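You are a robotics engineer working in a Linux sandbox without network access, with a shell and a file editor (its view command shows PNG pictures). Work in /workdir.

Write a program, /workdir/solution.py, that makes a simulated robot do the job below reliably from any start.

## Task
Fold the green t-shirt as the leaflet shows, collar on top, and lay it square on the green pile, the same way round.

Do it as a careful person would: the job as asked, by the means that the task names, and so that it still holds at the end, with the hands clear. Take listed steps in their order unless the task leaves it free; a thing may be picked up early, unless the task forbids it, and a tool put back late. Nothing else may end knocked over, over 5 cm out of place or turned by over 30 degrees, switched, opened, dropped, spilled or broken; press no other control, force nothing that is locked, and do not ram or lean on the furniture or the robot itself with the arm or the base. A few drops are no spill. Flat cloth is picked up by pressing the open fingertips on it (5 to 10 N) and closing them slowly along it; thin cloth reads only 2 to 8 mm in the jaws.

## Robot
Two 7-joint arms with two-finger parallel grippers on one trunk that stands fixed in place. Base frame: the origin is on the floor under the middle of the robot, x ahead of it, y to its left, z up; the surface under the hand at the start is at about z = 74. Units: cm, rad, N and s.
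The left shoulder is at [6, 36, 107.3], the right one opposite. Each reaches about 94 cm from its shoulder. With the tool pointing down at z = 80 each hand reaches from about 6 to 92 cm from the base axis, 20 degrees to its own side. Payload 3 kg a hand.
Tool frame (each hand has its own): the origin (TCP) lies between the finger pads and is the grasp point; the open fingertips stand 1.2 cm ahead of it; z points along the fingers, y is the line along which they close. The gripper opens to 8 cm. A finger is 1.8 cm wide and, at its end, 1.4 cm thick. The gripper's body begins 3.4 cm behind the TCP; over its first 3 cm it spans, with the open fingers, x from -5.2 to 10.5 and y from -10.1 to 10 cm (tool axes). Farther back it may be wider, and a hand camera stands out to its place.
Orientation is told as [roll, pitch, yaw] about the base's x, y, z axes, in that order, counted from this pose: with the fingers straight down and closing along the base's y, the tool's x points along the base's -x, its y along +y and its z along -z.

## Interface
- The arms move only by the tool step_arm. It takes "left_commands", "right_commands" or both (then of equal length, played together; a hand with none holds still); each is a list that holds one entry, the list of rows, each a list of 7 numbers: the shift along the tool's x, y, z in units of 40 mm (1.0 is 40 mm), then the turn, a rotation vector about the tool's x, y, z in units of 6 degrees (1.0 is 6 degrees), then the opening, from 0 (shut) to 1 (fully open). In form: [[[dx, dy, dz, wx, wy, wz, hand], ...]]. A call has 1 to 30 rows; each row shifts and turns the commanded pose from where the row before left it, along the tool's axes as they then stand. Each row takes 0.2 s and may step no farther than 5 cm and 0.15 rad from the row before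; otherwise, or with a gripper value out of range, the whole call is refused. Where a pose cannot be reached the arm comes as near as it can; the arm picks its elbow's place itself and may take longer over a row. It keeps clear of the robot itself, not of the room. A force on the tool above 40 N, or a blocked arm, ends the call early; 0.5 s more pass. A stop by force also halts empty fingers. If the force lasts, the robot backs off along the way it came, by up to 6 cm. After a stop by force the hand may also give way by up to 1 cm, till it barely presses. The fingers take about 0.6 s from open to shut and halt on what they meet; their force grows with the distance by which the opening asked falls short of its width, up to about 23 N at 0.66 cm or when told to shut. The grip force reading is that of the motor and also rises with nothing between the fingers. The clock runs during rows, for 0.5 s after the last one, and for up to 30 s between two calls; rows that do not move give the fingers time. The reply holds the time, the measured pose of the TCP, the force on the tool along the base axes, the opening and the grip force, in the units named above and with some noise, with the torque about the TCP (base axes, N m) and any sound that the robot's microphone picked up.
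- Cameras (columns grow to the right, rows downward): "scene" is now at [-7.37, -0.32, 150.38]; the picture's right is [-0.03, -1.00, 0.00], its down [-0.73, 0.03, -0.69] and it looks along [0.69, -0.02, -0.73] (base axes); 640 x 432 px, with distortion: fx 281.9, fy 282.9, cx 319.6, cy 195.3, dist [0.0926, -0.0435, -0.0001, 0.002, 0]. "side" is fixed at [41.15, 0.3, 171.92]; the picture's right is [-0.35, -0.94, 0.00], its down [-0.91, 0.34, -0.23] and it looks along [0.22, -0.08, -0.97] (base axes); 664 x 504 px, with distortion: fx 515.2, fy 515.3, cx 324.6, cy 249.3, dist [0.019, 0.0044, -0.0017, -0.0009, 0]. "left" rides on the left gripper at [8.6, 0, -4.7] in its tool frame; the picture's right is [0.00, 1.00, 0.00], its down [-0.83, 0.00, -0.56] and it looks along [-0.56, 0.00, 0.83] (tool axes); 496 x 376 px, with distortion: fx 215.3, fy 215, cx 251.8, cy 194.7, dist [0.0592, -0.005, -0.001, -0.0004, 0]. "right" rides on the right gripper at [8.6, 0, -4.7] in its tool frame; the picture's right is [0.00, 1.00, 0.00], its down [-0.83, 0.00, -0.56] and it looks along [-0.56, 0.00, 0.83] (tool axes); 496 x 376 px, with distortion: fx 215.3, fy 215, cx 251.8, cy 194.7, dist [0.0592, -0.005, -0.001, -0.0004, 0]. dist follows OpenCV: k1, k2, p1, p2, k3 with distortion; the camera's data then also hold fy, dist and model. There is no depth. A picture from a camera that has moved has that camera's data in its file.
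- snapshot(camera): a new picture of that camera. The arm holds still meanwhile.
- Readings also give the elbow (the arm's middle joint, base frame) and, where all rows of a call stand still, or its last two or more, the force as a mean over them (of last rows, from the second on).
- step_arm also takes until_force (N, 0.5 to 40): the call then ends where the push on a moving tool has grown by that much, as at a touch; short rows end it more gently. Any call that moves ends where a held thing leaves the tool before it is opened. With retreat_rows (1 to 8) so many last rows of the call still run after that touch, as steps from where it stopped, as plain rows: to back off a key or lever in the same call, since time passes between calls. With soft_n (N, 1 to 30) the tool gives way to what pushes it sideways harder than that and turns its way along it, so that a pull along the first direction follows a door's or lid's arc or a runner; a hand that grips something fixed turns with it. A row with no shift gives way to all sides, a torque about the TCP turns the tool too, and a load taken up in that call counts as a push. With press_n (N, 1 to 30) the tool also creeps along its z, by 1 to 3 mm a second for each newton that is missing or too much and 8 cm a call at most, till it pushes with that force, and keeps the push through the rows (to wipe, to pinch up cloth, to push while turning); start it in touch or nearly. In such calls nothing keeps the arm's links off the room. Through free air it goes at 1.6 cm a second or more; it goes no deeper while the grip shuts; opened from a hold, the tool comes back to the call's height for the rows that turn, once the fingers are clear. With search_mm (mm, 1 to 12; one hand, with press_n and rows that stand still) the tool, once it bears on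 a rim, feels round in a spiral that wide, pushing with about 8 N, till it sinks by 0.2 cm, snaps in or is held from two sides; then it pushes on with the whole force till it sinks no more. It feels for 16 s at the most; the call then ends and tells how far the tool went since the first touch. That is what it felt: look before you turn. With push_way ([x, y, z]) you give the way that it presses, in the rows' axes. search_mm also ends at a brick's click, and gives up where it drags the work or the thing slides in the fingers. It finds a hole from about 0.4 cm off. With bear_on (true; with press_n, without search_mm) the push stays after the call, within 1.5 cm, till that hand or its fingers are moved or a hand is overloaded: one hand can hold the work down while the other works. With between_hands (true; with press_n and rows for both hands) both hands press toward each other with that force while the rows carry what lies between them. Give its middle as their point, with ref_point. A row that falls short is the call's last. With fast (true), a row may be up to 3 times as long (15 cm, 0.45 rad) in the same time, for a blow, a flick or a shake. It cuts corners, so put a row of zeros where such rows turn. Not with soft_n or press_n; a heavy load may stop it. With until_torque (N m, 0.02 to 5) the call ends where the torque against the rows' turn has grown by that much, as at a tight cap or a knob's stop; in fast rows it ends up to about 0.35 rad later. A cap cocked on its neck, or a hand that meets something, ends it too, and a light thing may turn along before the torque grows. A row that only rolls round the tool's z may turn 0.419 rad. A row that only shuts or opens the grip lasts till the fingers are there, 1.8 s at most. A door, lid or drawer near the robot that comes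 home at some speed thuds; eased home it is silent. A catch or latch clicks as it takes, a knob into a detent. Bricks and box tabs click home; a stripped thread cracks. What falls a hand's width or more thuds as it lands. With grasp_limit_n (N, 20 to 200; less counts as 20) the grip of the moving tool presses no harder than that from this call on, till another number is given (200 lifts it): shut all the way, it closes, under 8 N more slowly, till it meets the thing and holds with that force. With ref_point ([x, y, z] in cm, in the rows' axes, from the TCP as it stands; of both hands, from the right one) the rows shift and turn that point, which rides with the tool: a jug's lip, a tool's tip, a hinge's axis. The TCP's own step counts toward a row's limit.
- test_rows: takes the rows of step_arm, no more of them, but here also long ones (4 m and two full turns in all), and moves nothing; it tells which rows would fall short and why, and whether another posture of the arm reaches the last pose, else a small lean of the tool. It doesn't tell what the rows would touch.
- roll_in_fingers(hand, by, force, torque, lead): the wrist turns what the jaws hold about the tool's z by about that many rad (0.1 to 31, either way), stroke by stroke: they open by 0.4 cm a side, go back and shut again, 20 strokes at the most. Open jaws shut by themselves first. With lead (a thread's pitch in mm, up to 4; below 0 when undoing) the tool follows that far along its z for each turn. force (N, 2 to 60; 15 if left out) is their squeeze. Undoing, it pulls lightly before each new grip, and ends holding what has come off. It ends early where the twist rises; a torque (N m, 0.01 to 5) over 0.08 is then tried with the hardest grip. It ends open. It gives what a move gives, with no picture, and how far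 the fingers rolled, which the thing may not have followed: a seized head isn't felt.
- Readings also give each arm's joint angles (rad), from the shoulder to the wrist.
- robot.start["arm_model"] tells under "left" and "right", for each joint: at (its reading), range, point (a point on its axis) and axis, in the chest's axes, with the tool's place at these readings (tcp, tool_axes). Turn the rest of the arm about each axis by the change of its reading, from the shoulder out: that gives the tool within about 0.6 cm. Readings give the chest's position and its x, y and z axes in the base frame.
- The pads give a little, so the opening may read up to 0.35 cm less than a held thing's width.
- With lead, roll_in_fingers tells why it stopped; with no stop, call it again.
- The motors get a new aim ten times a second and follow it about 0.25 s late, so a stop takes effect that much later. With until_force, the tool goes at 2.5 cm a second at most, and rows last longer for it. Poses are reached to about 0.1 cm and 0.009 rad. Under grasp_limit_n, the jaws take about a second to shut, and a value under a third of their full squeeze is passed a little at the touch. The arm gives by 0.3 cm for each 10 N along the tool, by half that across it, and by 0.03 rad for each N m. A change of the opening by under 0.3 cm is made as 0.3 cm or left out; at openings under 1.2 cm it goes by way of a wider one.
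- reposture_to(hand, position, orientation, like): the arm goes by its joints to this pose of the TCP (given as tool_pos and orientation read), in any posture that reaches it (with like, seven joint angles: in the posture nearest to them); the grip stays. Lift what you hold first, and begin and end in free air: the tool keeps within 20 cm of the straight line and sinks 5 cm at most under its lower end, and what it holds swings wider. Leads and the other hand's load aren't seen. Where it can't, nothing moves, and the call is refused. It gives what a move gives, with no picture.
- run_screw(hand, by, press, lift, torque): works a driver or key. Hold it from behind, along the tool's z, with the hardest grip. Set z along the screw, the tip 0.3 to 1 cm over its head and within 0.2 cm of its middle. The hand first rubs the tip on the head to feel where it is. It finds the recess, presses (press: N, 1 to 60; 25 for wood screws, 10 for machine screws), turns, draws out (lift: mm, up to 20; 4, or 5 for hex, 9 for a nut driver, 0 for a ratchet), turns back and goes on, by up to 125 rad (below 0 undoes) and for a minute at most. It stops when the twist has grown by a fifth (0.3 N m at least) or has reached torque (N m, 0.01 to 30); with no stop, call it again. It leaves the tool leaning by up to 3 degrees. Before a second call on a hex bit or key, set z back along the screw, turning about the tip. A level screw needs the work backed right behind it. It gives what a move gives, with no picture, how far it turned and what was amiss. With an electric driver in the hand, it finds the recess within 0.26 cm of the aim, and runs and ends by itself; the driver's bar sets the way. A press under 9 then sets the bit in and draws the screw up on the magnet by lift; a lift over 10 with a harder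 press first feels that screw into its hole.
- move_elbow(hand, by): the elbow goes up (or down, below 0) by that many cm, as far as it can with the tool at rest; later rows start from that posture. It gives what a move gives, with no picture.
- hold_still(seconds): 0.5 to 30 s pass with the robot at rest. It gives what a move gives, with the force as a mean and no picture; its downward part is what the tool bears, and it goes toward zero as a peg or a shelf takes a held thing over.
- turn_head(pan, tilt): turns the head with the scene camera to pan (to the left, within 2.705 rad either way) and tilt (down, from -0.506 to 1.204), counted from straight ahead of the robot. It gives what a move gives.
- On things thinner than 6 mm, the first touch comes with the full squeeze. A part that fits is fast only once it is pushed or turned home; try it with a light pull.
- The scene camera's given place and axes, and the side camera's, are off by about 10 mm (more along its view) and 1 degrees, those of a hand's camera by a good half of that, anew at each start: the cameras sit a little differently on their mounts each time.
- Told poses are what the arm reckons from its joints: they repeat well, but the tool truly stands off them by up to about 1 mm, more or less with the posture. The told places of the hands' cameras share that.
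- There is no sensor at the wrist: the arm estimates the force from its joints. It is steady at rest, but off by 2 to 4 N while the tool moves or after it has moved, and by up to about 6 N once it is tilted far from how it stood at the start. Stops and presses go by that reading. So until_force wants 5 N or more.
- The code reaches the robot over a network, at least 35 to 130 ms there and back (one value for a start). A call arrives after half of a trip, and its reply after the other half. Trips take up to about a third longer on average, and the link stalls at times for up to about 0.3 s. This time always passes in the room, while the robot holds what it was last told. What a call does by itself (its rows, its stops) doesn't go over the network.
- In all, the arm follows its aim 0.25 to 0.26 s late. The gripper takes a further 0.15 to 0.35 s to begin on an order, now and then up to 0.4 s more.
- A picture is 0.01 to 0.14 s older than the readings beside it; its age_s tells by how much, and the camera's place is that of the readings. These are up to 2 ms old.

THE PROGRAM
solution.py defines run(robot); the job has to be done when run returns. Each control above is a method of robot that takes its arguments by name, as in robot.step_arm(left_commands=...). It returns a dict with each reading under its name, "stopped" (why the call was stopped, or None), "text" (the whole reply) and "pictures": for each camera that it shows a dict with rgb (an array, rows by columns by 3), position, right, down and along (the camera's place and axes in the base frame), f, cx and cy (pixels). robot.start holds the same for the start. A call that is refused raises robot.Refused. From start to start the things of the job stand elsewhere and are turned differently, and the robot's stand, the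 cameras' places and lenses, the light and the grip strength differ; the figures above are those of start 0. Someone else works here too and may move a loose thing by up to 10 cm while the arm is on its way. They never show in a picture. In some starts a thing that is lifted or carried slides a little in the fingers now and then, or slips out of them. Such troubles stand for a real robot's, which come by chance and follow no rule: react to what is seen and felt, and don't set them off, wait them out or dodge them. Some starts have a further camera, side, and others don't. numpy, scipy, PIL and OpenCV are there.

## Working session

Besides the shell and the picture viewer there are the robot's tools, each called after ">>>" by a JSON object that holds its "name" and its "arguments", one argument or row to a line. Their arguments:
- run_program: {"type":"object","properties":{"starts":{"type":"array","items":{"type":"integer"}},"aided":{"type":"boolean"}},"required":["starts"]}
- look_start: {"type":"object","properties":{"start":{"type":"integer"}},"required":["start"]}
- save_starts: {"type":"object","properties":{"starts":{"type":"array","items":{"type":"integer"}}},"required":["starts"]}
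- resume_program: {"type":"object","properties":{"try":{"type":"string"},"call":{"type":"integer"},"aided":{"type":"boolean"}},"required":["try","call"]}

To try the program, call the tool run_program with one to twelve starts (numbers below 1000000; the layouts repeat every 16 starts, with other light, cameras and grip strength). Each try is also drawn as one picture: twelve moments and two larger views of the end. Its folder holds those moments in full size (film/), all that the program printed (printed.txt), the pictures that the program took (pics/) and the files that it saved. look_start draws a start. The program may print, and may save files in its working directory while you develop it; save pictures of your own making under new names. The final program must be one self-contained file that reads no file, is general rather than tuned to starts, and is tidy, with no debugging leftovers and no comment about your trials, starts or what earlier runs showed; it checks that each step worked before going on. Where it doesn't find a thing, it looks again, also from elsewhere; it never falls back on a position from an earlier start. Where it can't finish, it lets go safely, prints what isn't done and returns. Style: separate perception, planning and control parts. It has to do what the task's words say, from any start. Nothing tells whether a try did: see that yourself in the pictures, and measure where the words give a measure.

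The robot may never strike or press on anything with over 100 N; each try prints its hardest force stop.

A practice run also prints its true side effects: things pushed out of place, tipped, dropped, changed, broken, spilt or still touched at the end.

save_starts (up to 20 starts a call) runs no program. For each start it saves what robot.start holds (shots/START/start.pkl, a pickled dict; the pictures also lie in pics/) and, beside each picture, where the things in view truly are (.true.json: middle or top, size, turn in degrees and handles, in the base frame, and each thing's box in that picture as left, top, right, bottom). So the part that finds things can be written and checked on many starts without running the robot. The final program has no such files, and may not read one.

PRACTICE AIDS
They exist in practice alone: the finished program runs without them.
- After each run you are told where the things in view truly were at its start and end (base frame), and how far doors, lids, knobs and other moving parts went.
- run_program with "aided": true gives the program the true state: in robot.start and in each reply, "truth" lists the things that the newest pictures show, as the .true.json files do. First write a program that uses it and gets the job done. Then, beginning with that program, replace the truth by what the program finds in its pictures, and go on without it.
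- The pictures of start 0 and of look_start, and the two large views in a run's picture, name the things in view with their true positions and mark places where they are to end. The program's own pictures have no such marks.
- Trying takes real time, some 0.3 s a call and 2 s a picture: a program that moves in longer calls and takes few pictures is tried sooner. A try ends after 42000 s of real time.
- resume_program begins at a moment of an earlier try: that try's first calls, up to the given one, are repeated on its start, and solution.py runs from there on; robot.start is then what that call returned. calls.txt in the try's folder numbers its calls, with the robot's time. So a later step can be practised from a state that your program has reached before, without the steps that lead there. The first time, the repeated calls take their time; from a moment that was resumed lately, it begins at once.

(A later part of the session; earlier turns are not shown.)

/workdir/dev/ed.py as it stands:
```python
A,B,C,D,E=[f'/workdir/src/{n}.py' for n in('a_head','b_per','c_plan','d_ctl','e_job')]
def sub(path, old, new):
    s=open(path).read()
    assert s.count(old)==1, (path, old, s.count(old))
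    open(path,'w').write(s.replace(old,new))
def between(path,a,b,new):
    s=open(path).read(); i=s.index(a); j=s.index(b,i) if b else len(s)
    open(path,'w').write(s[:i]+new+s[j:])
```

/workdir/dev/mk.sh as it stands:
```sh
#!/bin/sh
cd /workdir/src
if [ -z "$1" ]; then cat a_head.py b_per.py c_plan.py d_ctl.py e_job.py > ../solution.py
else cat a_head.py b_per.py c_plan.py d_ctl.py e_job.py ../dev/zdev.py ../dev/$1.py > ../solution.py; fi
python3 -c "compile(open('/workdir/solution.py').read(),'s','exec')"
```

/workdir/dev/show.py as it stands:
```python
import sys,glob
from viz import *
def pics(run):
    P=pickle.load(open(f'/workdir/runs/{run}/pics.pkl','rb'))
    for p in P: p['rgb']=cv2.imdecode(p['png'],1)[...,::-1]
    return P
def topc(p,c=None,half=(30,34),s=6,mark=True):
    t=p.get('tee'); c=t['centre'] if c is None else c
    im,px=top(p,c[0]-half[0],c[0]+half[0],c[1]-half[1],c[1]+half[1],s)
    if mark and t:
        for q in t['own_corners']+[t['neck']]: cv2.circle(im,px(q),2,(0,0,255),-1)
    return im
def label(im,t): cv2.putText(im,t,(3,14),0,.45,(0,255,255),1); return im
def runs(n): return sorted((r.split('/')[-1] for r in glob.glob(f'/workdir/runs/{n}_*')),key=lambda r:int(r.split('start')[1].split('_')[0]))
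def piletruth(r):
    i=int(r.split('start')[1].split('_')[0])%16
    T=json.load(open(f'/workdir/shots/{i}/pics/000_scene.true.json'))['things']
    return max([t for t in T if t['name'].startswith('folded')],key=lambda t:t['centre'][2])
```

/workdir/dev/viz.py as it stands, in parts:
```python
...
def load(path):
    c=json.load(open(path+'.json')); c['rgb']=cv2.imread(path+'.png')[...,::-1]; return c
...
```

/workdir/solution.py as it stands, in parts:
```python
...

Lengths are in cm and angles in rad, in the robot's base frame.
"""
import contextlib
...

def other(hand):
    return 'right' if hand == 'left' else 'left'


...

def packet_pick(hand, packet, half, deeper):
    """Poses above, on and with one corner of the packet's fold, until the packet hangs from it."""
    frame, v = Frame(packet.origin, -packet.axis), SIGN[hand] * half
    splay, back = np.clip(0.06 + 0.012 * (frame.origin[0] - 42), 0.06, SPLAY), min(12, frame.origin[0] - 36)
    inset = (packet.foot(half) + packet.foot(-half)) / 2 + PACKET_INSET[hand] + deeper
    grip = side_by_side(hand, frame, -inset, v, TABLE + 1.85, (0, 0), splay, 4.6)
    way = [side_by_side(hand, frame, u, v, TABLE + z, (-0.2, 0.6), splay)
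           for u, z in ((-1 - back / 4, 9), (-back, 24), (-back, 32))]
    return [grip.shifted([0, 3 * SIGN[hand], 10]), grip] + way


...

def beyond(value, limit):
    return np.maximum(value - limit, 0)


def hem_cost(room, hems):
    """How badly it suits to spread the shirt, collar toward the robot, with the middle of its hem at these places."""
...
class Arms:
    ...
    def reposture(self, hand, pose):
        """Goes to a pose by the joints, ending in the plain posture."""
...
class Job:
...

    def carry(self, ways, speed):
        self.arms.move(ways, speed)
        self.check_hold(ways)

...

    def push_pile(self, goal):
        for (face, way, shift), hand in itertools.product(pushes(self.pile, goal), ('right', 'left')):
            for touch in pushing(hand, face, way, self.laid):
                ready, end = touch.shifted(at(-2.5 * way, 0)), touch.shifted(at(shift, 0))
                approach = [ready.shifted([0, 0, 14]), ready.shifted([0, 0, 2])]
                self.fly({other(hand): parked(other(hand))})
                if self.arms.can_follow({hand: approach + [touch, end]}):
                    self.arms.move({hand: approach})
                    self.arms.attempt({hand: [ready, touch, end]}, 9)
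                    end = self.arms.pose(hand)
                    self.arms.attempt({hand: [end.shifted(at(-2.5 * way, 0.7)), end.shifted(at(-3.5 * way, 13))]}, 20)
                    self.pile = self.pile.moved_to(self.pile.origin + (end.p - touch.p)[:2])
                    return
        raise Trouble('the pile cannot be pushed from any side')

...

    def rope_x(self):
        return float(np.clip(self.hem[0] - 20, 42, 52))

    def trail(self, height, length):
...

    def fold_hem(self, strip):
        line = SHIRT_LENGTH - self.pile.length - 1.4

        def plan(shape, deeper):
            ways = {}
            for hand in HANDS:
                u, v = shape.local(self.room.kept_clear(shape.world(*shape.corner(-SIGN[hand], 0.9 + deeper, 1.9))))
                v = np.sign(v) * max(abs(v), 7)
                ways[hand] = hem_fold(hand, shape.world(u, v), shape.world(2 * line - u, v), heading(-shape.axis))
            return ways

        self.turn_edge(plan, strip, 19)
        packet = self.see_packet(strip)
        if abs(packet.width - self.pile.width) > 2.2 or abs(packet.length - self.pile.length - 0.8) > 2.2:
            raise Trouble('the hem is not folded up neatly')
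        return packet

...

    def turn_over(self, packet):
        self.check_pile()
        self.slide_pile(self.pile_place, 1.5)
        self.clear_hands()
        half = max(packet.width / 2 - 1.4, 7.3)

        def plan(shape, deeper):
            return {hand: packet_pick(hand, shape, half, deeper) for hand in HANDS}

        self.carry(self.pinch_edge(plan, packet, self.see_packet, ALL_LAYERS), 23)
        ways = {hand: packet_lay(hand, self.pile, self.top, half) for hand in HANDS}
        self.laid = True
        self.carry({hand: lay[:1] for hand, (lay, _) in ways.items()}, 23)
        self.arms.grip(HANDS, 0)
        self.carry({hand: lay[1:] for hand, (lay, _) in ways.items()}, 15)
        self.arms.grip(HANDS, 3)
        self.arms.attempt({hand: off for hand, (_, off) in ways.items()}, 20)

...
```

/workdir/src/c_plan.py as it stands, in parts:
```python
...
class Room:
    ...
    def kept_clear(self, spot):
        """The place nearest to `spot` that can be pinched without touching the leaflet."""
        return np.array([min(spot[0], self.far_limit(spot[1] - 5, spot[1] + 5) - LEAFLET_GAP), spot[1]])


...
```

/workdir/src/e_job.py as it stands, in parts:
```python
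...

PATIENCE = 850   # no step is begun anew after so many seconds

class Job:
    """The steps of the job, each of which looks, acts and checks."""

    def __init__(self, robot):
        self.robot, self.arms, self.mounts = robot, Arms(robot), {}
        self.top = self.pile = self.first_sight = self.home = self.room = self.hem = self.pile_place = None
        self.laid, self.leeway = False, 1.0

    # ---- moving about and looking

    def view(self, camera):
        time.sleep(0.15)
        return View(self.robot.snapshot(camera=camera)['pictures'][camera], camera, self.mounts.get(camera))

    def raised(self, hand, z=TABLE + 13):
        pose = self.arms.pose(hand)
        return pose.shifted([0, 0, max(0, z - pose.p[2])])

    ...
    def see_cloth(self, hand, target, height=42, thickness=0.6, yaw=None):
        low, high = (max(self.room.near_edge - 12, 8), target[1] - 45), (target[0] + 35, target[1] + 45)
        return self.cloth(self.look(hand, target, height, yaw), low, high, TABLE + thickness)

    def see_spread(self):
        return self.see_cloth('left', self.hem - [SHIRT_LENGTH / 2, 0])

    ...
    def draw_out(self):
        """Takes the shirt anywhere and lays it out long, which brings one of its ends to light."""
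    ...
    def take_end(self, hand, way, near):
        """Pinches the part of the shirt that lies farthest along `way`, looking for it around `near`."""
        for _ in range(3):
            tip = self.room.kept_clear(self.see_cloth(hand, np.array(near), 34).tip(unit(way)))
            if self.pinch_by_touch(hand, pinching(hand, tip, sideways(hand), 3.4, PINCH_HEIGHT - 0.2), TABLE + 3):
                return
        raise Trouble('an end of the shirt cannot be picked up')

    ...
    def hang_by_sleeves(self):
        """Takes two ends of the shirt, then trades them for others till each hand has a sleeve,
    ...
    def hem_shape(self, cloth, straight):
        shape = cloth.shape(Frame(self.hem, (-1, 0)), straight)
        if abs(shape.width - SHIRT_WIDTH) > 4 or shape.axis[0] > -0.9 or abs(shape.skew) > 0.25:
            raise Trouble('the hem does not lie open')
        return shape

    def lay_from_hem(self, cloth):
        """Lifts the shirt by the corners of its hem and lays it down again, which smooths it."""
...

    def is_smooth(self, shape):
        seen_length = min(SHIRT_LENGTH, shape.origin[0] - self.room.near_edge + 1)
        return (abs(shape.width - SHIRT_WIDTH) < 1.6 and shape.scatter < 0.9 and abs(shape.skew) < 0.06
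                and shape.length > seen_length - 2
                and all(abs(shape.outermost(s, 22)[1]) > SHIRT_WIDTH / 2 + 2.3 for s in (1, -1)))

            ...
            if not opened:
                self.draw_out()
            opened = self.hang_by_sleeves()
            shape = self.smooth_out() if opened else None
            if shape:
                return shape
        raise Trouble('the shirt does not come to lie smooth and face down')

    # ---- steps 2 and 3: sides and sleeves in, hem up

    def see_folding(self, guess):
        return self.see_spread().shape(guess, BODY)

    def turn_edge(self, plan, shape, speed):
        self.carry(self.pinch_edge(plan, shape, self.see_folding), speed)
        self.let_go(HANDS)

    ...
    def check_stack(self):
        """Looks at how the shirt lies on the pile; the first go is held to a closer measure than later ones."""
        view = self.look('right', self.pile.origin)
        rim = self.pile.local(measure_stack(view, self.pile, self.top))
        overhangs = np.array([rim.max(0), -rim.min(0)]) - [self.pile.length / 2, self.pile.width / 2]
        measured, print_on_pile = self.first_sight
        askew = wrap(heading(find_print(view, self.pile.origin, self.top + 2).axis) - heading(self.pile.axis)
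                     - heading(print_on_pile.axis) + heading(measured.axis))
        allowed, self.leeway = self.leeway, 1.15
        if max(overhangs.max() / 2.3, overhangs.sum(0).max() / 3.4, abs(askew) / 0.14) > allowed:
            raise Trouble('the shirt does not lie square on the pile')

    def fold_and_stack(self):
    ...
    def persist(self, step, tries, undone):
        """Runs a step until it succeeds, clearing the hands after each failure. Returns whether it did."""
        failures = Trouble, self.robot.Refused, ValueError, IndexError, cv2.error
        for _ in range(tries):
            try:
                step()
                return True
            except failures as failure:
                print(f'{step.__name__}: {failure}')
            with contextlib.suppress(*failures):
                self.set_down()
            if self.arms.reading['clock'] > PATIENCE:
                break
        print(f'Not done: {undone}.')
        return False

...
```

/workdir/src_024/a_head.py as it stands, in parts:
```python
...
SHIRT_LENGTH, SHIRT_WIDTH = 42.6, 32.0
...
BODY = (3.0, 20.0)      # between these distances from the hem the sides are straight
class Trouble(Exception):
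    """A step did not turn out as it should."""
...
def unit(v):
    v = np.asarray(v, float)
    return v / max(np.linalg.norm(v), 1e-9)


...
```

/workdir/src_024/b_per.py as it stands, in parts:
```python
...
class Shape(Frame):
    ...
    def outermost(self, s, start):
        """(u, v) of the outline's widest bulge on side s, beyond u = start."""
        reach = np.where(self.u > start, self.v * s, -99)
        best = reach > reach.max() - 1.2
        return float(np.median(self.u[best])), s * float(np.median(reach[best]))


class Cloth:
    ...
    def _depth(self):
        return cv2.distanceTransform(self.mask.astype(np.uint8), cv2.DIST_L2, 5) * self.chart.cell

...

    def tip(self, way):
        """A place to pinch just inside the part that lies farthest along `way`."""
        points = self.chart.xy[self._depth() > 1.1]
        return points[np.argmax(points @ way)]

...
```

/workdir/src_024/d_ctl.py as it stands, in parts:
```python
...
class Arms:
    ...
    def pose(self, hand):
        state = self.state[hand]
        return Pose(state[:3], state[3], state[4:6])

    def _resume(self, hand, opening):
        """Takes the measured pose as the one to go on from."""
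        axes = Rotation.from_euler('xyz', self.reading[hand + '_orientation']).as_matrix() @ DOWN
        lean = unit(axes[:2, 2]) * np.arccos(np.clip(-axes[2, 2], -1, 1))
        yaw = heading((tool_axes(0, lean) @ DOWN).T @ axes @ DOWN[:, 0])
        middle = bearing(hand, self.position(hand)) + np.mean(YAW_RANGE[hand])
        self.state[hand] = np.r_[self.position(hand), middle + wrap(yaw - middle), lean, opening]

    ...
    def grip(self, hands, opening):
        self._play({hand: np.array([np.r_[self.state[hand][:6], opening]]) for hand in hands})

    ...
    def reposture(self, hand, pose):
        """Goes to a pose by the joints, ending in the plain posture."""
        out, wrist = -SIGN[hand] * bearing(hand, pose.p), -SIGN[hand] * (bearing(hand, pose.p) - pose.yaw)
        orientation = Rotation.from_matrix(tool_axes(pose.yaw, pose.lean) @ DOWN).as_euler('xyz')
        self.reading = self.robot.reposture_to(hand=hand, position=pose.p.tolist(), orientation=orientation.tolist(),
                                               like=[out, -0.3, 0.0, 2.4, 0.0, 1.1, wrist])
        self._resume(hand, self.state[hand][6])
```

View /tmp/a.png

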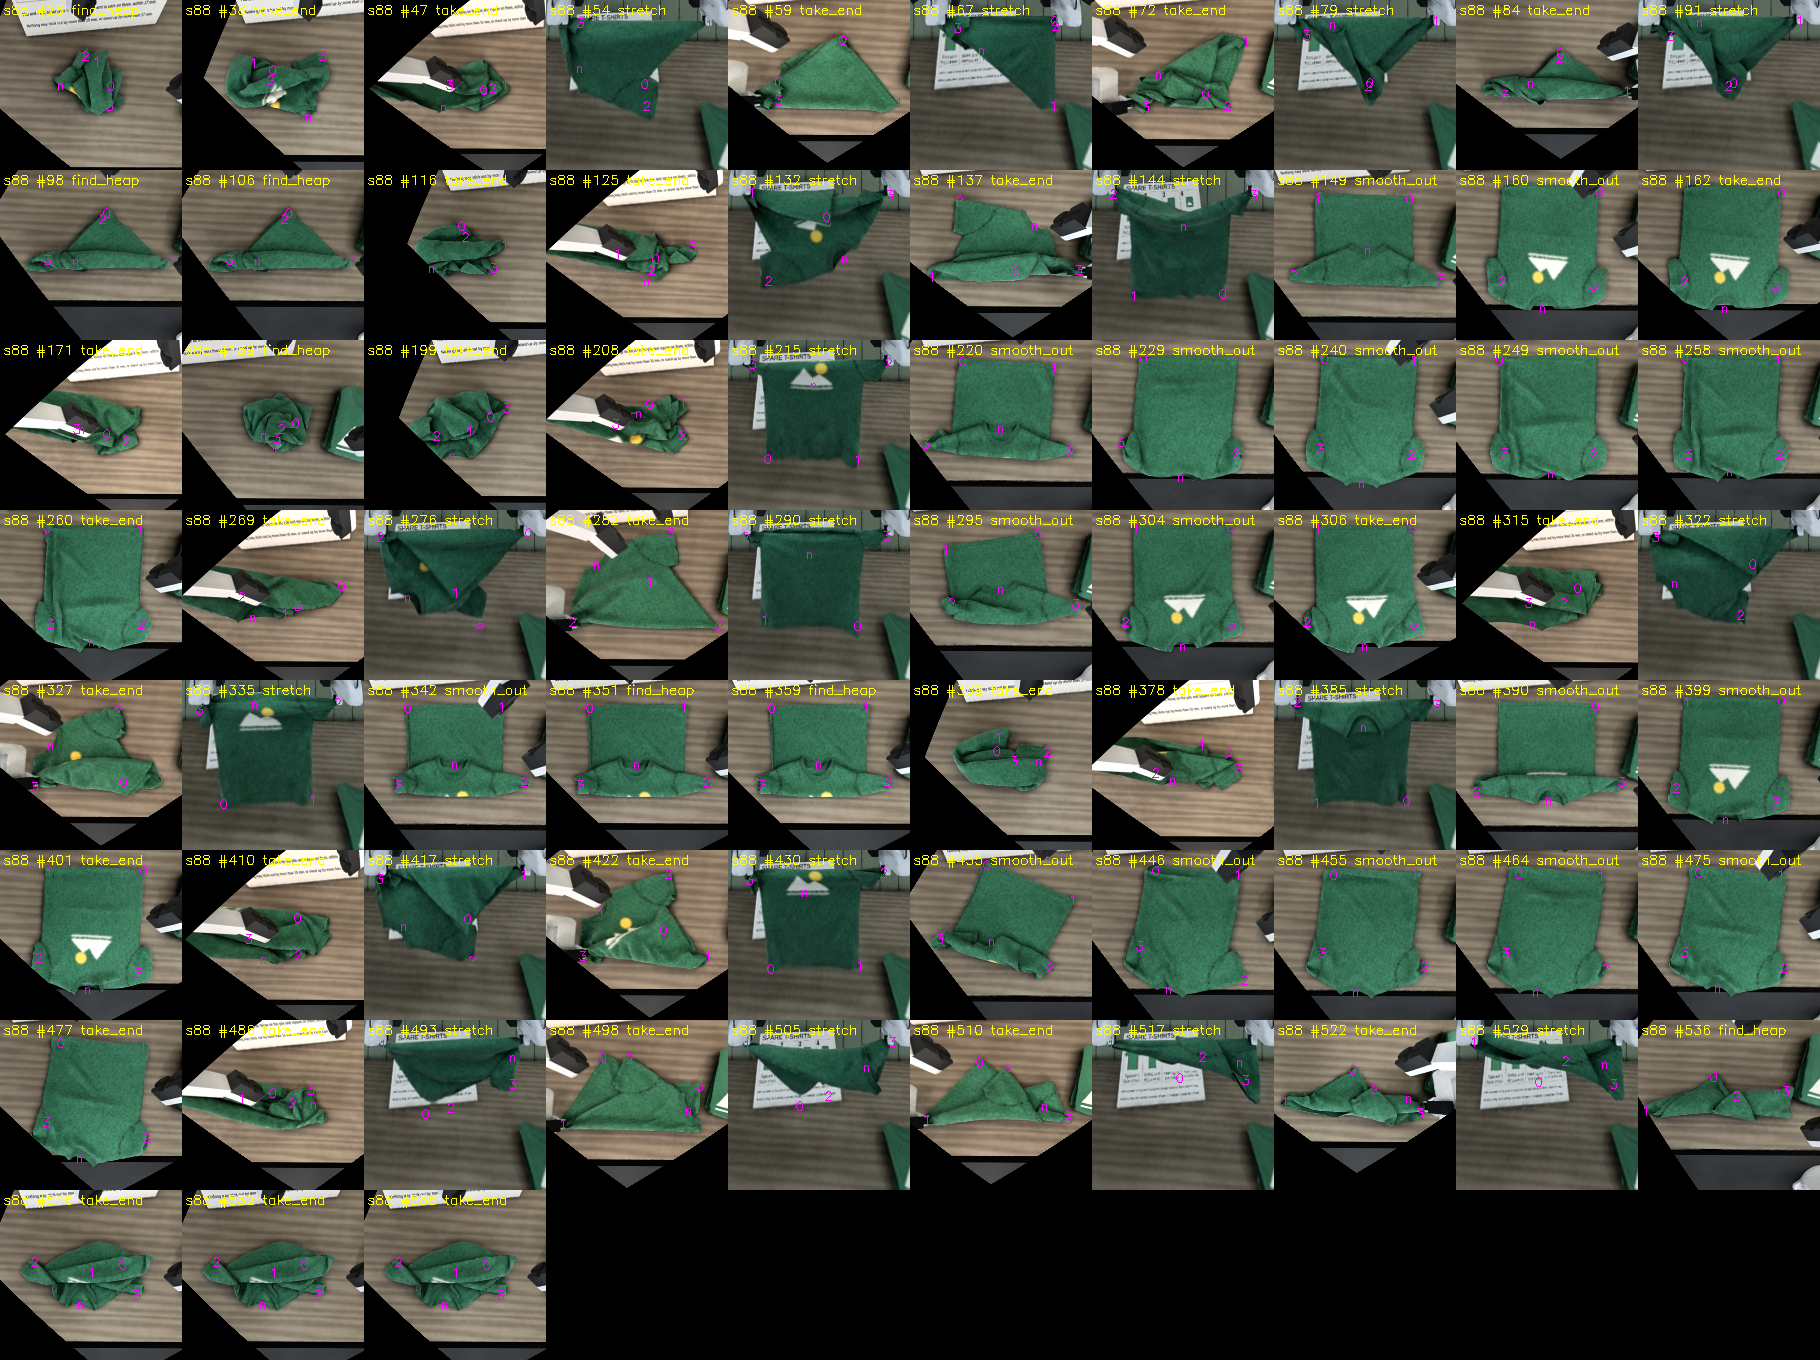

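```bash
cd /workdir/dev; L=../runs/025_start88/log.txt; f(){ awk -v a=$1 -v b=$2 '/^#/{n=substr($1,2)+0} n>=a&&n<=b' $L | sed -E 's/ [0-9]+s clk[0-9.]+//; s/spread\///; s/ F\[[^]]*\]//g' | cut -c1-230; }; f 220 242; echo; f 336 343; python3 - <<'EOF'
import pickle,numpy as np
D=pickle.load(open('/workdir/runs/025_start88/data.pkl','rb')); print(D['room'],D['hem'])
EOF
```

```text
#220 snap left [smooth_out/see_spread] pic42
   >> shape Shape o[57.9 -0.6] a-6.2 w31.8 l32.0 sc0.18 sk-0.06 out[[27.5, 25.0], [30.2, -25.0]]
#221 [smooth_out/lay_from_hem/pinch]  L[56.0,13.6,77.9] w3.19 q[0.2,0.5,0.2,2.2,-0.2,0.4,-1.1] R[56.1,-14.7,78.0] w3.19 q[-0.1,0.6,0.5,2.2,-0.6,0.5,-0.6]
#222 [smooth_out/lay_from_hem/pinch]  L[56.1,13.6,75.5] w3.16 q[0.2,0.6,0.2,2.2,-0.2,0.4,-1.1] R[56.2,-14.8,75.4] w3.22 q[-0.1,0.7,0.4,2.2,-0.6,0.5,-0.6]
#223 [smooth_out/lay_from_hem/pinch]  L[56.2,13.6,75.5] w0.5 q[0.2,0.6,0.2,2.2,-0.2,0.4,-1.1] R[56.2,-14.7,75.4] w0.2 q[-0.1,0.7,0.4,2.2,-0.6,0.5,-0.6]
#224 [smooth_out/lay_from_hem]  L[14.1,12.4,121.0] w0.25 q[0.6,-1.1,0.4,2.5,0.3,1.7,-0.8] R[14.0,-16.3,120.9] w0.2 q[0.2,-1.3,0.4,2.5,0.4,1.9,-1.1]
#225 [smooth_out/lay_from_hem]  L[55.1,12.4,76.1] w0.25 q[0.2,0.6,0.2,2.2,-0.3,0.4,-0.9] R[55.2,-16.4,76.2] w0.2 q[-0.3,0.7,0.6,2.2,-0.8,0.5,-0.6]
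#226 [smooth_out/lay_from_hem/let_go]  L[55.1,12.4,76.1] w3.05 q[0.2,0.6,0.2,2.2,-0.3,0.4,-0.9] R[55.2,-16.3,76.2] w3.0 q[-0.3,0.7,0.6,2.2,-0.8,0.5,-0.6]
#227 [smooth_out/lay_from_hem/let_go]  L[55.2,12.4,85.1] w3.05 q[0.1,0.4,0.3,2.2,-0.2,0.6,-1.0] R[55.2,-16.3,85.2] w3.0 q[-0.4,0.4,0.8,2.3,-0.6,0.6,-0.8]
#228 [smooth_out/see_spread/fly]  L[33.9,0.5,109.1] w7.95 q[0.2,-0.2,0.6,2.1,0.1,1.4,-0.1] R[42.0,-53.9,108.1] w7.98 q[-1.2,-0.6,0.6,2.5,0.3,1.1,-0.5]
#229 snap left [smooth_out/see_spread] pic43
   >> shape Shape o[57.  -2.4] a-5.9 w32.5 l41.0 sc0.21 sk-0.09 out[[31.0, 20.3], [31.4, -19.2]]
   >> is_smooth False
   >> shape Shape o[57.  -2.4] a-5.3 w32.4 l40.9 sc0.22 sk-0.08 out[[31.1, 20.1], [31.3, -19.4]]
#230 [smooth_out/lay_from_hem/pinch]  L[56.0,12.5,78.0] w3.19 q[0.1,0.6,0.3,2.2,-0.4,0.5,-1.0] R[56.3,-16.9,78.0] w3.19 q[-0.3,0.6,0.6,2.2,-0.8,0.6,-0.6]
#231 [smooth_out/lay_from_hem/pinch]  L[56.1,12.5,75.5] w3.22 q[0.1,0.6,0.3,2.1,-0.4,0.4,-0.9] R[56.4,-16.9,75.4] w3.19 q[-0.3,0.7,0.6,2.2,-0.8,0.5,-0.6]
#232 [smooth_out/lay_from_hem/pinch]  L[56.0,12.4,75.5] w0.28 q[0.1,0.6,0.3,2.2,-0.4,0.4,-0.9] R[56.4,-16.9,75.4] w0.2 q[-0.3,0.7,0.6,2.2,-0.8,0.5,-0.6]
#233 [smooth_out/lay_from_hem]  L[14.0,12.7,121.1] w0.28 q[0.4,-1.2,0.4,2.5,0.4,1.8,-0.9] R[14.0,-16.7,121.0] w0.2 q[0.1,-1.4,0.4,2.5,0.5,2.0,-1.2]
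#234 [smooth_out/lay_from_hem]  L[55.1,12.7,76.1] w0.28 q[-0.0,0.6,0.4,2.2,-0.5,0.4,-0.7] R[55.1,-16.7,76.2] w0.2 q[-1.9,-0.8,2.4,2.2,1.0,0.6,-1.9]
#235 [smooth_out/lay_from_hem/let_go]  L[55.1,12.7,76.1] w2.97 q[-0.0,0.6,0.4,2.2,-0.5,0.4,-0.7] R[55.1,-16.7,76.2] w3.0 q[-1.9,-0.8,2.4,2.2,1.0,0.6,-1.9]
#236 [smooth_out/lay_from_hem/let_go]  L[55.1,12.8,85.1] w2.97 q[-0.1,0.4,0.6,2.2,-0.4,0.6,-0.9] R[55.1,-16.8,85.2] w3.0 q[-1.7,-0.6,2.2,2.3,0.8,0.7,-1.7]
#237 [smooth_out/see_spread/fly]  L[55.2,12.9,93.9] w2.97 q[-0.2,0.2,0.7,2.2,-0.2,0.8,-1.0] R[55.2,-16.7,94.1] w3.0 q[-1.5,-0.4,1.9,2.3,0.5,0.8,-1.6]
#238 [smooth_out/see_spread/fly] reposture_to R[42.1,-54.0,108.0] w3.0 q[-0.5,-0.4,0.0,2.5,0.0,1.1,-0.2]
#239 [smooth_out/see_spread/fly] reposture_to L[33.9,0.4,109.0] w2.97 q[0.8,-0.1,0.1,2.1,0.0,1.4,-0.0]
#240 snap left [smooth_out/see_spread] pic44
   >> shape Shape o[56.6 -2.5] a-4.0 w31.5 l43.2 sc2.02 sk-0.04 out[[31.5, 19.5], [31.9, -18.6]]
   >> is_smooth False
   >> shape Shape o[56.6 -2.4] a-2.9 w31.6 l43.3 sc5.07 sk-0.02 out[[31.8, 19.2], [31.5, -19.1]]
#241 [smooth_out/lay_from_hem/pinch]  L[56.1,12.3,78.0] w3.28 q[0.5,0.5,-0.1,2.2,0.1,0.4,-1.2] R[55.7,-16.8,77.9] w3.28 q[0.1,0.5,0.2,2.2,-0.3,0.4,-0.9]
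#242 [smooth_out/lay_from_hem/pinch]  L[56.1,12.3,75.5] w3.3 q[0.5,0.6,-0.1,2.2,0.1,0.4,-1.3] R[55.7,-16.8,75.4] w3.3 q[0.1,0.6,0.2,2.2,-0.3,0.4,-0.9]

#336 [hang_by_sleeves/lay_from_top]  L[31.1,18.7,81.8] w0.39 q[0.2,-0.0,0.4,3.0,0.0,0.3,-1.0] R[31.0,-22.8,81.8] w0.28 q[-1.3,0.4,1.6,2.9,-0.8,0.6,-0.6]
#337 [hang_by_sleeves/let_go]  L[31.1,18.7,81.7] w2.97 q[0.2,-0.0,0.4,3.0,0.0,0.3,-1.0] R[31.0,-22.8,81.8] w2.97 q[-1.3,0.4,1.6,2.9,-0.8,0.6,-0.6]
#338 [hang_by_sleeves/let_go]  L[31.0,18.8,90.7] w2.97 q[0.3,-0.4,0.4,2.9,0.2,0.7,-1.1] R[31.0,-22.8,90.8] w2.97 q[-1.8,0.7,2.1,2.9,-0.7,1.0,-0.5]
#339 [smooth_out/see_spread/fly]  L[31.1,18.8,94.0] w2.97 q[0.3,-0.5,0.3,2.9,0.2,0.8,-1.1] R[31.0,-22.8,94.0] w2.97 q[-1.8,0.8,2.2,2.9,-0.7,1.1,-0.5]
#340 [smooth_out/see_spread/fly] reposture_to R[42.0,-53.9,108.0] w2.97 q[-0.5,-0.4,0.0,2.5,0.0,1.1,-0.2]
#341 [smooth_out/see_spread/fly] reposture_to L[33.8,0.4,109.0] w2.97 q[0.8,-0.1,0.1,2.1,0.0,1.4,-0.0]
#342 snap left [smooth_out/see_spread] pic59
   >> shape Shape o[57.2  5. ] a30.1 w29.2 l36.5 sc3.14 sk0.22 out[[34.8, 13.0], [18.5, -24.0]]
   !! TROUBLE the hem does not lie open
fold_and_stack: the hem does not lie open
#343 [set_down/let_go]  L[33.9,0.4,109.0] w2.97 q[0.8,-0.1,0.1,2.1,0.0,1.4,-0.0] R[42.0,-53.9,108.0] w2.97 q[-0.5,-0.4,0.0,2.5,0.0,1.1,-0.2]
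{'near_edge': 18.0, 'right_edge': -75.5, 'leaflet': {'origin': array([65.5 ,  6.25]), 'axis': array([0.99560014, 0.09370354])}, 'half_width': 21.343910138491495} [57. -2.]
```

```bash
cd /workdir/dev; L=../runs/025_start88/log.txt; f(){ awk -v a=$1 -v b=$2 '/^#/{n=substr($1,2)+0} n>=a&&n<=b' $L | sed -E 's/ [0-9]+s clk[0-9.]+//; s/spread\///; s/ q\[[^]]*\]//g' | cut -c1-150; }; f 545 563 | grep -v fly; f 171 178 | grep -v fly; cat > t22.py <<'EOF'
from show import *
import re,collections
for run in('022','023','024','025'):
    c=collections.Counter()
    for r in runs(run):
        P=pickle.load(open(f'/workdir/runs/{r}/pics.pkl','rb'))
        for p in P:
            if p['cam'] in('left','right') and p['reading'][p['cam']+'_gripper_width']<7: c[r[9:]+':'+p['tag'].split('/')[-1]]+=1
    print(run,dict(c))
for run in('022','023','024','025'):
  for r in runs(run):
    L=open(f'/workdir/runs/{r}/log.txt').read().split('\n')
    for i,l in enumerate(L):
        if 'is_smooth False' in l and '88' not in r: print(r[1:3],r[9:],L[i-1][17:])
EOF
python3 t22.py; grep -h "short\|out of reach" ../runs/025_start91/log.txt | cut -c1-200; grep -B3 -A3 "other arm" ../runs/025_start91/log.txt | sed -E 's/ q\[[^]]*\]//g' | cut -c1-170
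```

```text
#546 snap left [hang_by_sleeves/take_end] pic91
   >> tip [46.0, -13.4]
#547 [hang_by_sleeves/take_end/pinch_by_touch]  L[45.8,-13.4,78.3] F[-2.2,1.6,0.5] w3.39
#548 [hang_by_sleeves/take_end/pinch_by_touch]  L[45.9,-13.3,75.3] F[-1.7,2.2,4.4] w3.39
#549 [hang_by_sleeves/take_end/pinch_by_touch]  L[46.0,-13.3,75.3] F[-0.1,2.5,3.3] w0.0
#550 [hang_by_sleeves/take_end/pinch_by_touch]  L[45.9,-13.4,80.2] F[-1.4,1.2,-2.4] w0.0
#552 snap left [hang_by_sleeves/take_end] pic92
   >> tip [46.0, -13.6]
#553 [hang_by_sleeves/take_end/pinch_by_touch]  L[45.9,-13.6,78.4] F[-1.4,1.9,0.9] w3.39
#554 [hang_by_sleeves/take_end/pinch_by_touch]  L[45.9,-13.6,75.3] F[-1.7,2.8,4.6] w3.39
#555 [hang_by_sleeves/take_end/pinch_by_touch]  L[45.8,-13.6,75.3] F[-3.1,0.6,3.4] w0.0
#556 [hang_by_sleeves/take_end/pinch_by_touch]  L[45.9,-13.5,80.1] F[-2.4,0.9,-0.6] w0.0
#558 snap left [hang_by_sleeves/take_end] pic93
   >> tip [46.0, -13.4]
#559 [hang_by_sleeves/take_end/pinch_by_touch]  L[45.9,-13.3,78.3] F[-2.0,1.4,0.8] w3.36
#560 [hang_by_sleeves/take_end/pinch_by_touch]  L[45.9,-13.3,75.3] F[-2.9,1.5,2.3] w3.36 STOP stopped in row 7 (left hand): the force on the tool chan
#561 [hang_by_sleeves/take_end/pinch_by_touch]  L[45.9,-13.3,75.3] F[-2.8,1.6,1.7] w0.0
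#562 [hang_by_sleeves/take_end/pinch_by_touch]  L[45.8,-13.3,80.3] F[-1.9,1.5,-1.4] w0.0
   !! TROUBLE an end of the shirt cannot be picked up
fold_and_stack: an end of the shirt cannot be picked up
#563 [set_down/let_go]  L[45.8,-13.3,80.3] F[-0.7,1.4,-0.8] w3.0 R[41.8,-54.1,107.9] F[0.9,1.1,-0.5] w2.97
#171 snap right [hang_by_sleeves/take_end] pic35
   >> tip [38.8, 1.6]
#172 [hang_by_sleeves/take_end/pinch_by_touch]  R[38.6,1.5,78.2] F[0.6,0.4,0.1] w3.39
#173 [hang_by_sleeves/take_end/pinch_by_touch]  R[38.7,1.6,75.6] F[0.1,0.3,3.2] w3.39 STOP stopped in row 7 (right hand): the force on the tool change
#174 [hang_by_sleeves/take_end/pinch_by_touch]  R[38.7,1.6,75.6] F[1.1,1.7,3.0] w0.59
#175 [hang_by_sleeves/take_end/pinch_by_touch]  R[38.6,1.5,80.5] F[1.3,1.3,0.4] w0.56
#176 [hang_by_sleeves/stretch]  L[42.0,12.0,118.9] F[-0.7,1.4,-0.7] w0.67 R[41.9,-16.1,119.0] F[1.6,1.0,-0.1] w0.56
#177 [hang_by_sleeves/stretch]  L[42.1,20.8,119.0] F[-2.1,0.0,-0.2] w0.0 R[42.0,-24.9,118.9] F[-0.4,0.4,-0.2] w0.56 STOP stopped in row 18 (left hand)
#178 [hang_by_sleeves/stretch]  L[42.0,20.8,119.0] F[-1.2,0.7,-0.2] w0.0 R[41.9,-24.8,119.0] F[0.6,1.0,-0.7] w0.56
   !! TROUBLE the cloth is not between the fingers
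fold_and_stack: the cloth is not between the fingers
022 {'18:see_spread': 1, '18:see_packet': 1, '20:see_spread': 1, '20:see_packet': 1, '20:check_stack': 1, '22:see_spread': 1, '22:see_packet': 1, '23:see_spread': 1, '23:see_packet': 1, '24:see_packet': 1, '24:check_stack': 1, '24:': 1, '28:see_spread': 1, '28:see_packet': 1, '31:see_spread': 1, '31:see_packet': 1, '32:see_spread': 1, '32:see_packet': 1, '35:see_spread': 1, '35:see_packet': 1, '37:see_spread': 1, '37:see_packet': 1, '41:see_spread': 1, '41:see_packet': 1, '45:see_spread': 1}
023 {'26:see_spread': 2, '26:see_packet': 2, '26:take_end': 2, '27:see_spread': 1, '27:see_packet': 1, '33:take_end': 2, '33:see_spread': 1, '33:see_packet': 1, '34:see_spread': 3, '34:take_end': 2, '34:see_packet': 1, '36:see_spread': 3, '36:see_packet': 2, '38:see_spread': 2, '38:see_packet': 1, '39:see_spread': 1, '39:see_packet': 1, '47:see_spread': 2, '47:see_packet': 2, '48:take_end': 1, '48:see_spread': 2, '48:see_packet': 2, '51:see_spread': 1, '51:see_packet': 1, '53:see_spread': 2, '57:see_spread': 3, '57:see_packet': 2, '57:take_end': 1}
024 {'64:take_end': 1, '64:see_spread': 1, '64:see_packet': 1, '66:see_spread': 1, '66:see_packet': 1, '67:take_end': 1, '67:see_packet': 1, '68:see_spread': 1, '68:see_packet': 1, '71:see_spread': 1, '71:see_packet': 1, '73:see_spread': 1, '73:see_packet': 1, '74:see_spread': 3, '74:take_end': 1, '75:see_spread': 1, '75:see_packet': 1, '77:see_spread': 1, '78:see_spread': 1, '78:see_packet': 1, '79:take_end': 1, '79:see_spread': 2, '81:take_end': 1, '81:see_spread': 1, '81:see_packet': 1}
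025 {'83:take_end': 1, '83:see_spread': 1, '83:see_packet': 1, '85:see_spread': 1, '85:see_packet': 1, '86:see_spread': 1, '86:see_packet': 1, '87:see_spread': 2, '87:see_packet': 2, '88:see_spread': 5, '88:take_end': 1, '90:see_spread': 1, '90:see_packet': 1, '91:see_spread': 1, '91:see_packet': 1, '92:see_spread': 1, '92:see_packet': 1, '93:see_spread': 1, '93:see_packet': 1, '94:see_spread': 2, '94:see_packet': 2, '94:take_end': 1, '95:see_spread': 1, '97:take_end': 1, '97:see_spread': 1, '97:see_packet': 1}
24 66  o[66.1  1.4] a-2.7 w30.8 l41.2 sc0.17 sk-0.06 out[[32.5, 23.5], [29.7, -20.3]]
24 75  o[57.4  1.9] a-3.1 w31.3 l43.0 sc0.13 sk-0.04 out[[30.4, 19.4], [31.9, -18.0]]
24 79  o[69.6  5.4] a-2.5 w31.8 l44.3 sc0.15 sk-0.07 out[[32.8, 24.4], [35.3, -18.5]]
25 93  o[55.2 -0.9] a-0.7 w31.8 l43.1 sc0.18 sk-0.04 out[[28.9, 20.5], [30.6, -17.7]]
      TEXT ['left hand out of reach, approached as far as the arm can: row 2 (row 2: the arm would meet the other arm; short by 1.2 cm and 0.0 rad)']
#87 3083s clk148.6 [fold_side/turn_edge/let_go]  L[28.2,0.8,76.5] F[-0.7,2.5,0.0] w2.99 R[56.1,-2.6,76.3] F[0.6,-0.9,0.0] w2.94
#88 3120s clk149.8 [fold_side/turn_edge/let_go]  L[28.2,0.8,85.6] F[-0.2,2.6,-0.1] w2.99 R[56.0,-2.6,85.3] F[-0.6,1.6,0.0] w2.94
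#89 3149s clk150.8 [fold_side/see_folding/see_spread/fly]  L[28.2,0.8,92.9] F[0.6,2.2,1.7] w2.99 R[56.0,-2.6,94.2] F[0.2,-1.1,-1.0] w2.94
      TEXT ['left hand out of reach, approached as far as the arm can: row 2 (row 2: the arm would meet the other arm; short by 1.2 cm and 0.0 rad)']
#90 3257s clk154.9 [fold_side/see_folding/see_spread/fly] reposture_to R[42.0,-54.0,108.0] F[-0.5,0.8,0.9] w2.94
#91 3376s clk158.9 [fold_side/see_folding/see_spread/fly] reposture_to L[34.7,4.2,109.0] F[1.4,1.5,0.4] w2.99
#92 snap left [fold_side/see_folding/see_spread] pic21
```

```bash
cd /workdir/dev; cp -r ../src ../src_025; cat > /tmp/e3.py <<'EOF'
import sys; sys.path.insert(0,'/workdir/dev')
from ed import *
sub(D,"""        self._resume(hand, self.state[hand][6])
""","""        self._resume(hand, self.state[hand][6])
        if pose.opening not in (None, self.state[hand][6]):
            self.grip([hand], pose.opening)
""")
sub(B,'''    def tip(self, way):
        """A place to pinch just inside the part that lies farthest along `way`."""
        points = self.chart.xy[self._depth() > 1.1]''','''    def tip(self, way, inset):
        """A place to pinch, `inset` inside the part that lies farthest along `way`."""
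        points = self.chart.xy[self._depth() > inset]''')
sub(E,"""        for _ in range(3):
            tip = self.room.kept_clear(self.see_cloth(hand, np.array(near), 34).tip(unit(way)))""",
"""        for inset in (1.1, 1.8, 2.6):
            tip = self.room.kept_clear(self.see_cloth(hand, np.array(near), 34).tip(unit(way), inset))""")
between(E,"    def is_smooth(self","    # ---- steps 2 and 3",'''    def is_smooth(self, shape, leeway):
        """Whether the body has its full size and straight edges, and both sleeves stand out from it."""
        seen_length = min(SHIRT_LENGTH, shape.origin[0] - self.room.near_edge + 1)
        return (abs(shape.width - SHIRT_WIDTH) < 1.6 and shape.scatter < 0.9 and shape.length > seen_length - 2
                and abs(shape.skew) < 0.06 * leeway
                and all(abs(shape.outermost(s, 22)[1]) > SHIRT_WIDTH / 2 + 2.3 / leeway for s in (1, -1)))

    def smooth_out(self):
        """The outline of the opened shirt once it lies smooth, or None if it lies face up or stays creased."""
        cloth = self.see_spread()
        for leeway in (1.0, 1.25, 1.6, 2.0):
            self.lay_from_hem(cloth)
            cloth = self.see_spread()
            if cloth.shows_print:
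                break
            shape = self.hem_shape(cloth, BODY)
            if self.is_smooth(shape, leeway):
                return shape
        return None

    def spread(self):
        """Returns the outline of the shirt once it lies smooth and face down with its collar toward the robot."""
        opened = False
        while self.has_time():
            if not opened:
                self.draw_out()
            opened = self.hang_by_sleeves()
            shape = self.smooth_out() if opened else None
            if shape:
                return shape
        raise Trouble('the shirt does not come to lie smooth and face down')

''')
sub(E,"""            if self.arms.reading['clock'] > PATIENCE:
                break
""","""            if not self.has_time():
                break
""")
sub(E,"""    # ---- moving about and looking
""","""    def has_time(self):
        return self.arms.reading['clock'] < PATIENCE

    # ---- moving about and looking
""")
sub(E,"PATIENCE = 850   # no step is begun anew after so many seconds","PATIENCE = 950   # no step is begun anew after so many seconds")
sub(E,"""        if max(overhangs.max() / 2.3, overhangs.sum(0).max() / 3.4, abs(askew) / 0.14) > allowed:
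            raise Trouble('the shirt does not lie square on the pile')
""","""        if max(overhangs.max() / 2.4, overhangs.sum(0).max() / 3.6, abs(askew) / 0.14) > allowed:
            raise Trouble('the shirt does not lie square on the pile')
""")
EOF
python3 /tmp/e3.py; cd ..; sed -n '/    def fold_and_stack/,$p' src/e_job.py; cd dev; python3 vz.py 025 87:130,94:122 .07 79.3 2; grep -n "check_stack\] pic" ../runs/025_start{87,94}/log.txt
```

```text
    def fold_and_stack(self):
        self.make_room()
        shape = self.fold_side(self.spread(), 'right', 'first')
        strip = self.fold_side(shape, 'left', 'second')
        self.turn_over(self.fold_hem(strip))
        self.check_stack()

    def persist(self, step, tries, undone):
        """Runs a step until it succeeds, clearing the hands after each failure. Returns whether it did."""
        failures = Trouble, self.robot.Refused, ValueError, IndexError, cv2.error
        for _ in range(tries):
            try:
                step()
                return True
            except failures as failure:
                print(f'{step.__name__}: {failure}')
            with contextlib.suppress(*failures):
                self.set_down()
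            if not self.has_time():
                break
        print(f'Not done: {undone}.')
        return False

    def put_pile_back(self):
        self.slide_pile(self.home, 2.2)


def run(robot):
    job = Job(robot)
    if job.persist(job.survey, 3, 'the shirt is not folded, as the pile or the leaflet was not found'):
        job.persist(job.fold_and_stack, 6, 'the shirt does not lie neatly folded on the pile')
        job.persist(job.put_pile_back, 2, 'the pile is not back in its place')
    job.persist(job.clear_hands, 1, 'the hands are not clear')
../runs/025_start87/log.txt:148:#129 snap right [check_stack] pic26
../runs/025_start87/log.txt:317:#274 snap right [check_stack] pic48
../runs/025_start94/log.txt:143:#125 snap right [check_stack] pic25
../runs/025_start94/log.txt:373:#322 snap right [check_stack] pic56
```

```bash
cd /workdir/dev; cat > /tmp/e4.py <<'EOF'
import sys; sys.path.insert(0,'/workdir/dev')
from ed import *
sub(A,'''Lengths are in cm and angles in rad, in the robot's base frame.
''','''The shirt is hung by its sleeves, laid face down and smoothed from its hem. Both hands then fold in
the sides, fold the hem up and turn the packet over on to the pile. A pile that is in the way or out
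of reach is slid aside and back. Each step is checked, and the shirt is spread anew if one fails.

Parts: geometry, perception (pictures to outlines), planning (outlines to poses), control (poses to
rows) and the job. Lengths are in cm and angles in rad, in the robot's base frame.
''')
sub(C,'''def beyond(value, limit):
    return np.maximum(value - limit, 0)


''','')
sub(A,'''def other(hand):''','''def beyond(value, limit):
    return np.maximum(value - limit, 0)


def other(hand):''')
sub(E,'''    def carry(self, ways, speed):
''','''    def carry(self, ways, speed):
        """Moves hands that hold the cloth, and checks that they still do."""
''')
sub(E,'''    def push_pile(self, goal):
''','''    def push_pile(self, goal):
        """Gives the pile one straight push toward a goal, in the best way that an arm can follow."""
''')
sub(E,'''    def rope_x(self):
''','''    def rope_x(self):
        """x of the line along which the shirt is drawn out and held up."""
''')
sub(E,'''    def fold_hem(self, strip):
''','''    def fold_hem(self, strip):
        """Folds the hem up to the collar, so that the packet is as long as the pile."""
''')
sub(E,'''    def turn_over(self, packet):
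''','''    def turn_over(self, packet):
        """Lifts the packet by its fold and lays it face up on the pile, the same way round."""
''')
EOF
python3 /tmp/e4.py; cd ..; sh dev/mk.sh; awk 'length>120{print FILENAME": "FNR": "$0}' solution.py; wc -l solution.py; python3 - <<'EOF'
import ast,builtins,re
src=open('/workdir/solution.py').read(); g={}; exec(compile(src,'s','exec'),g); T=ast.parse(src)
load=[n.id for n in ast.walk(T) if isinstance(n,ast.Name) and isinstance(n.ctx,ast.Load)]
loc={n.id for n in ast.walk(T) if isinstance(n,ast.Name) and not isinstance(n.ctx,ast.Load)}|{a.arg for a in ast.walk(T) if isinstance(a,ast.arg)}|{f.name for f in ast.walk(T) if isinstance(f,(ast.FunctionDef,ast.ExceptHandler))}
print('undefined',set(load)-loc-set(g)-set(dir(builtins)))
attrs={n.attr for n in ast.walk(T) if isinstance(n,ast.Attribute)}
print('unused',[k for k in g if not k.startswith('__') and k not in load],[f.name for f in ast.walk(T) if isinstance(f,ast.FunctionDef) and f.name not in attrs and f.name not in load and not f.name.startswith('__')])
print(re.findall(r'.*(?:open\(|truth|pickle|debug|trial|run 0).*',src))
print([l.strip() for l in src.split('\n') if '.tip(' in l or 'is_smooth' in l or 'packet_pick' in l or 'has_time' in l])
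# exercise the edited control path with a stand-in robot
import pickle,numpy as np
st=pickle.load(open('/workdir/shots/0/start.pkl','rb'))
class R:
    start=st; Refused=Exception; calls=[]
    def reposture_to(s,**k): s.calls.append('repo'); return dict(st,stopped=None,text='')
    def step_arm(s,**k): s.calls.append(k); return dict(st,stopped=None,text='')
a=g['Arms'](R()); a.state['left'][6]=3; a.reposture('left',g['parked']('left')); a.reposture('left',g['parked']('left')); print(R.calls, g['Job'](R()).has_time())
EOF
cp solution.py dev/solution_026.py; cp -r src src_026
```

```text
1347 solution.py
undefined set()
unused ['run'] ['run']
[]
['def packet_pick(hand, packet, half, deeper):', 'def has_time(self):', 'tip = self.room.kept_clear(self.see_cloth(hand, np.array(near), 34).tip(unit(way), inset))', 'def is_smooth(self, shape, leeway):', 'if self.is_smooth(shape, leeway):', 'while self.has_time():', 'return {hand: packet_pick(hand, shape, half, deeper) for hand in HANDS}', 'if not self.has_time():']
['repo', {'left_commands': [[[0.0, 0.0, 0.0, 0.0, 0.0, 0.0, 1.0]]]}, 'repo'] True
```

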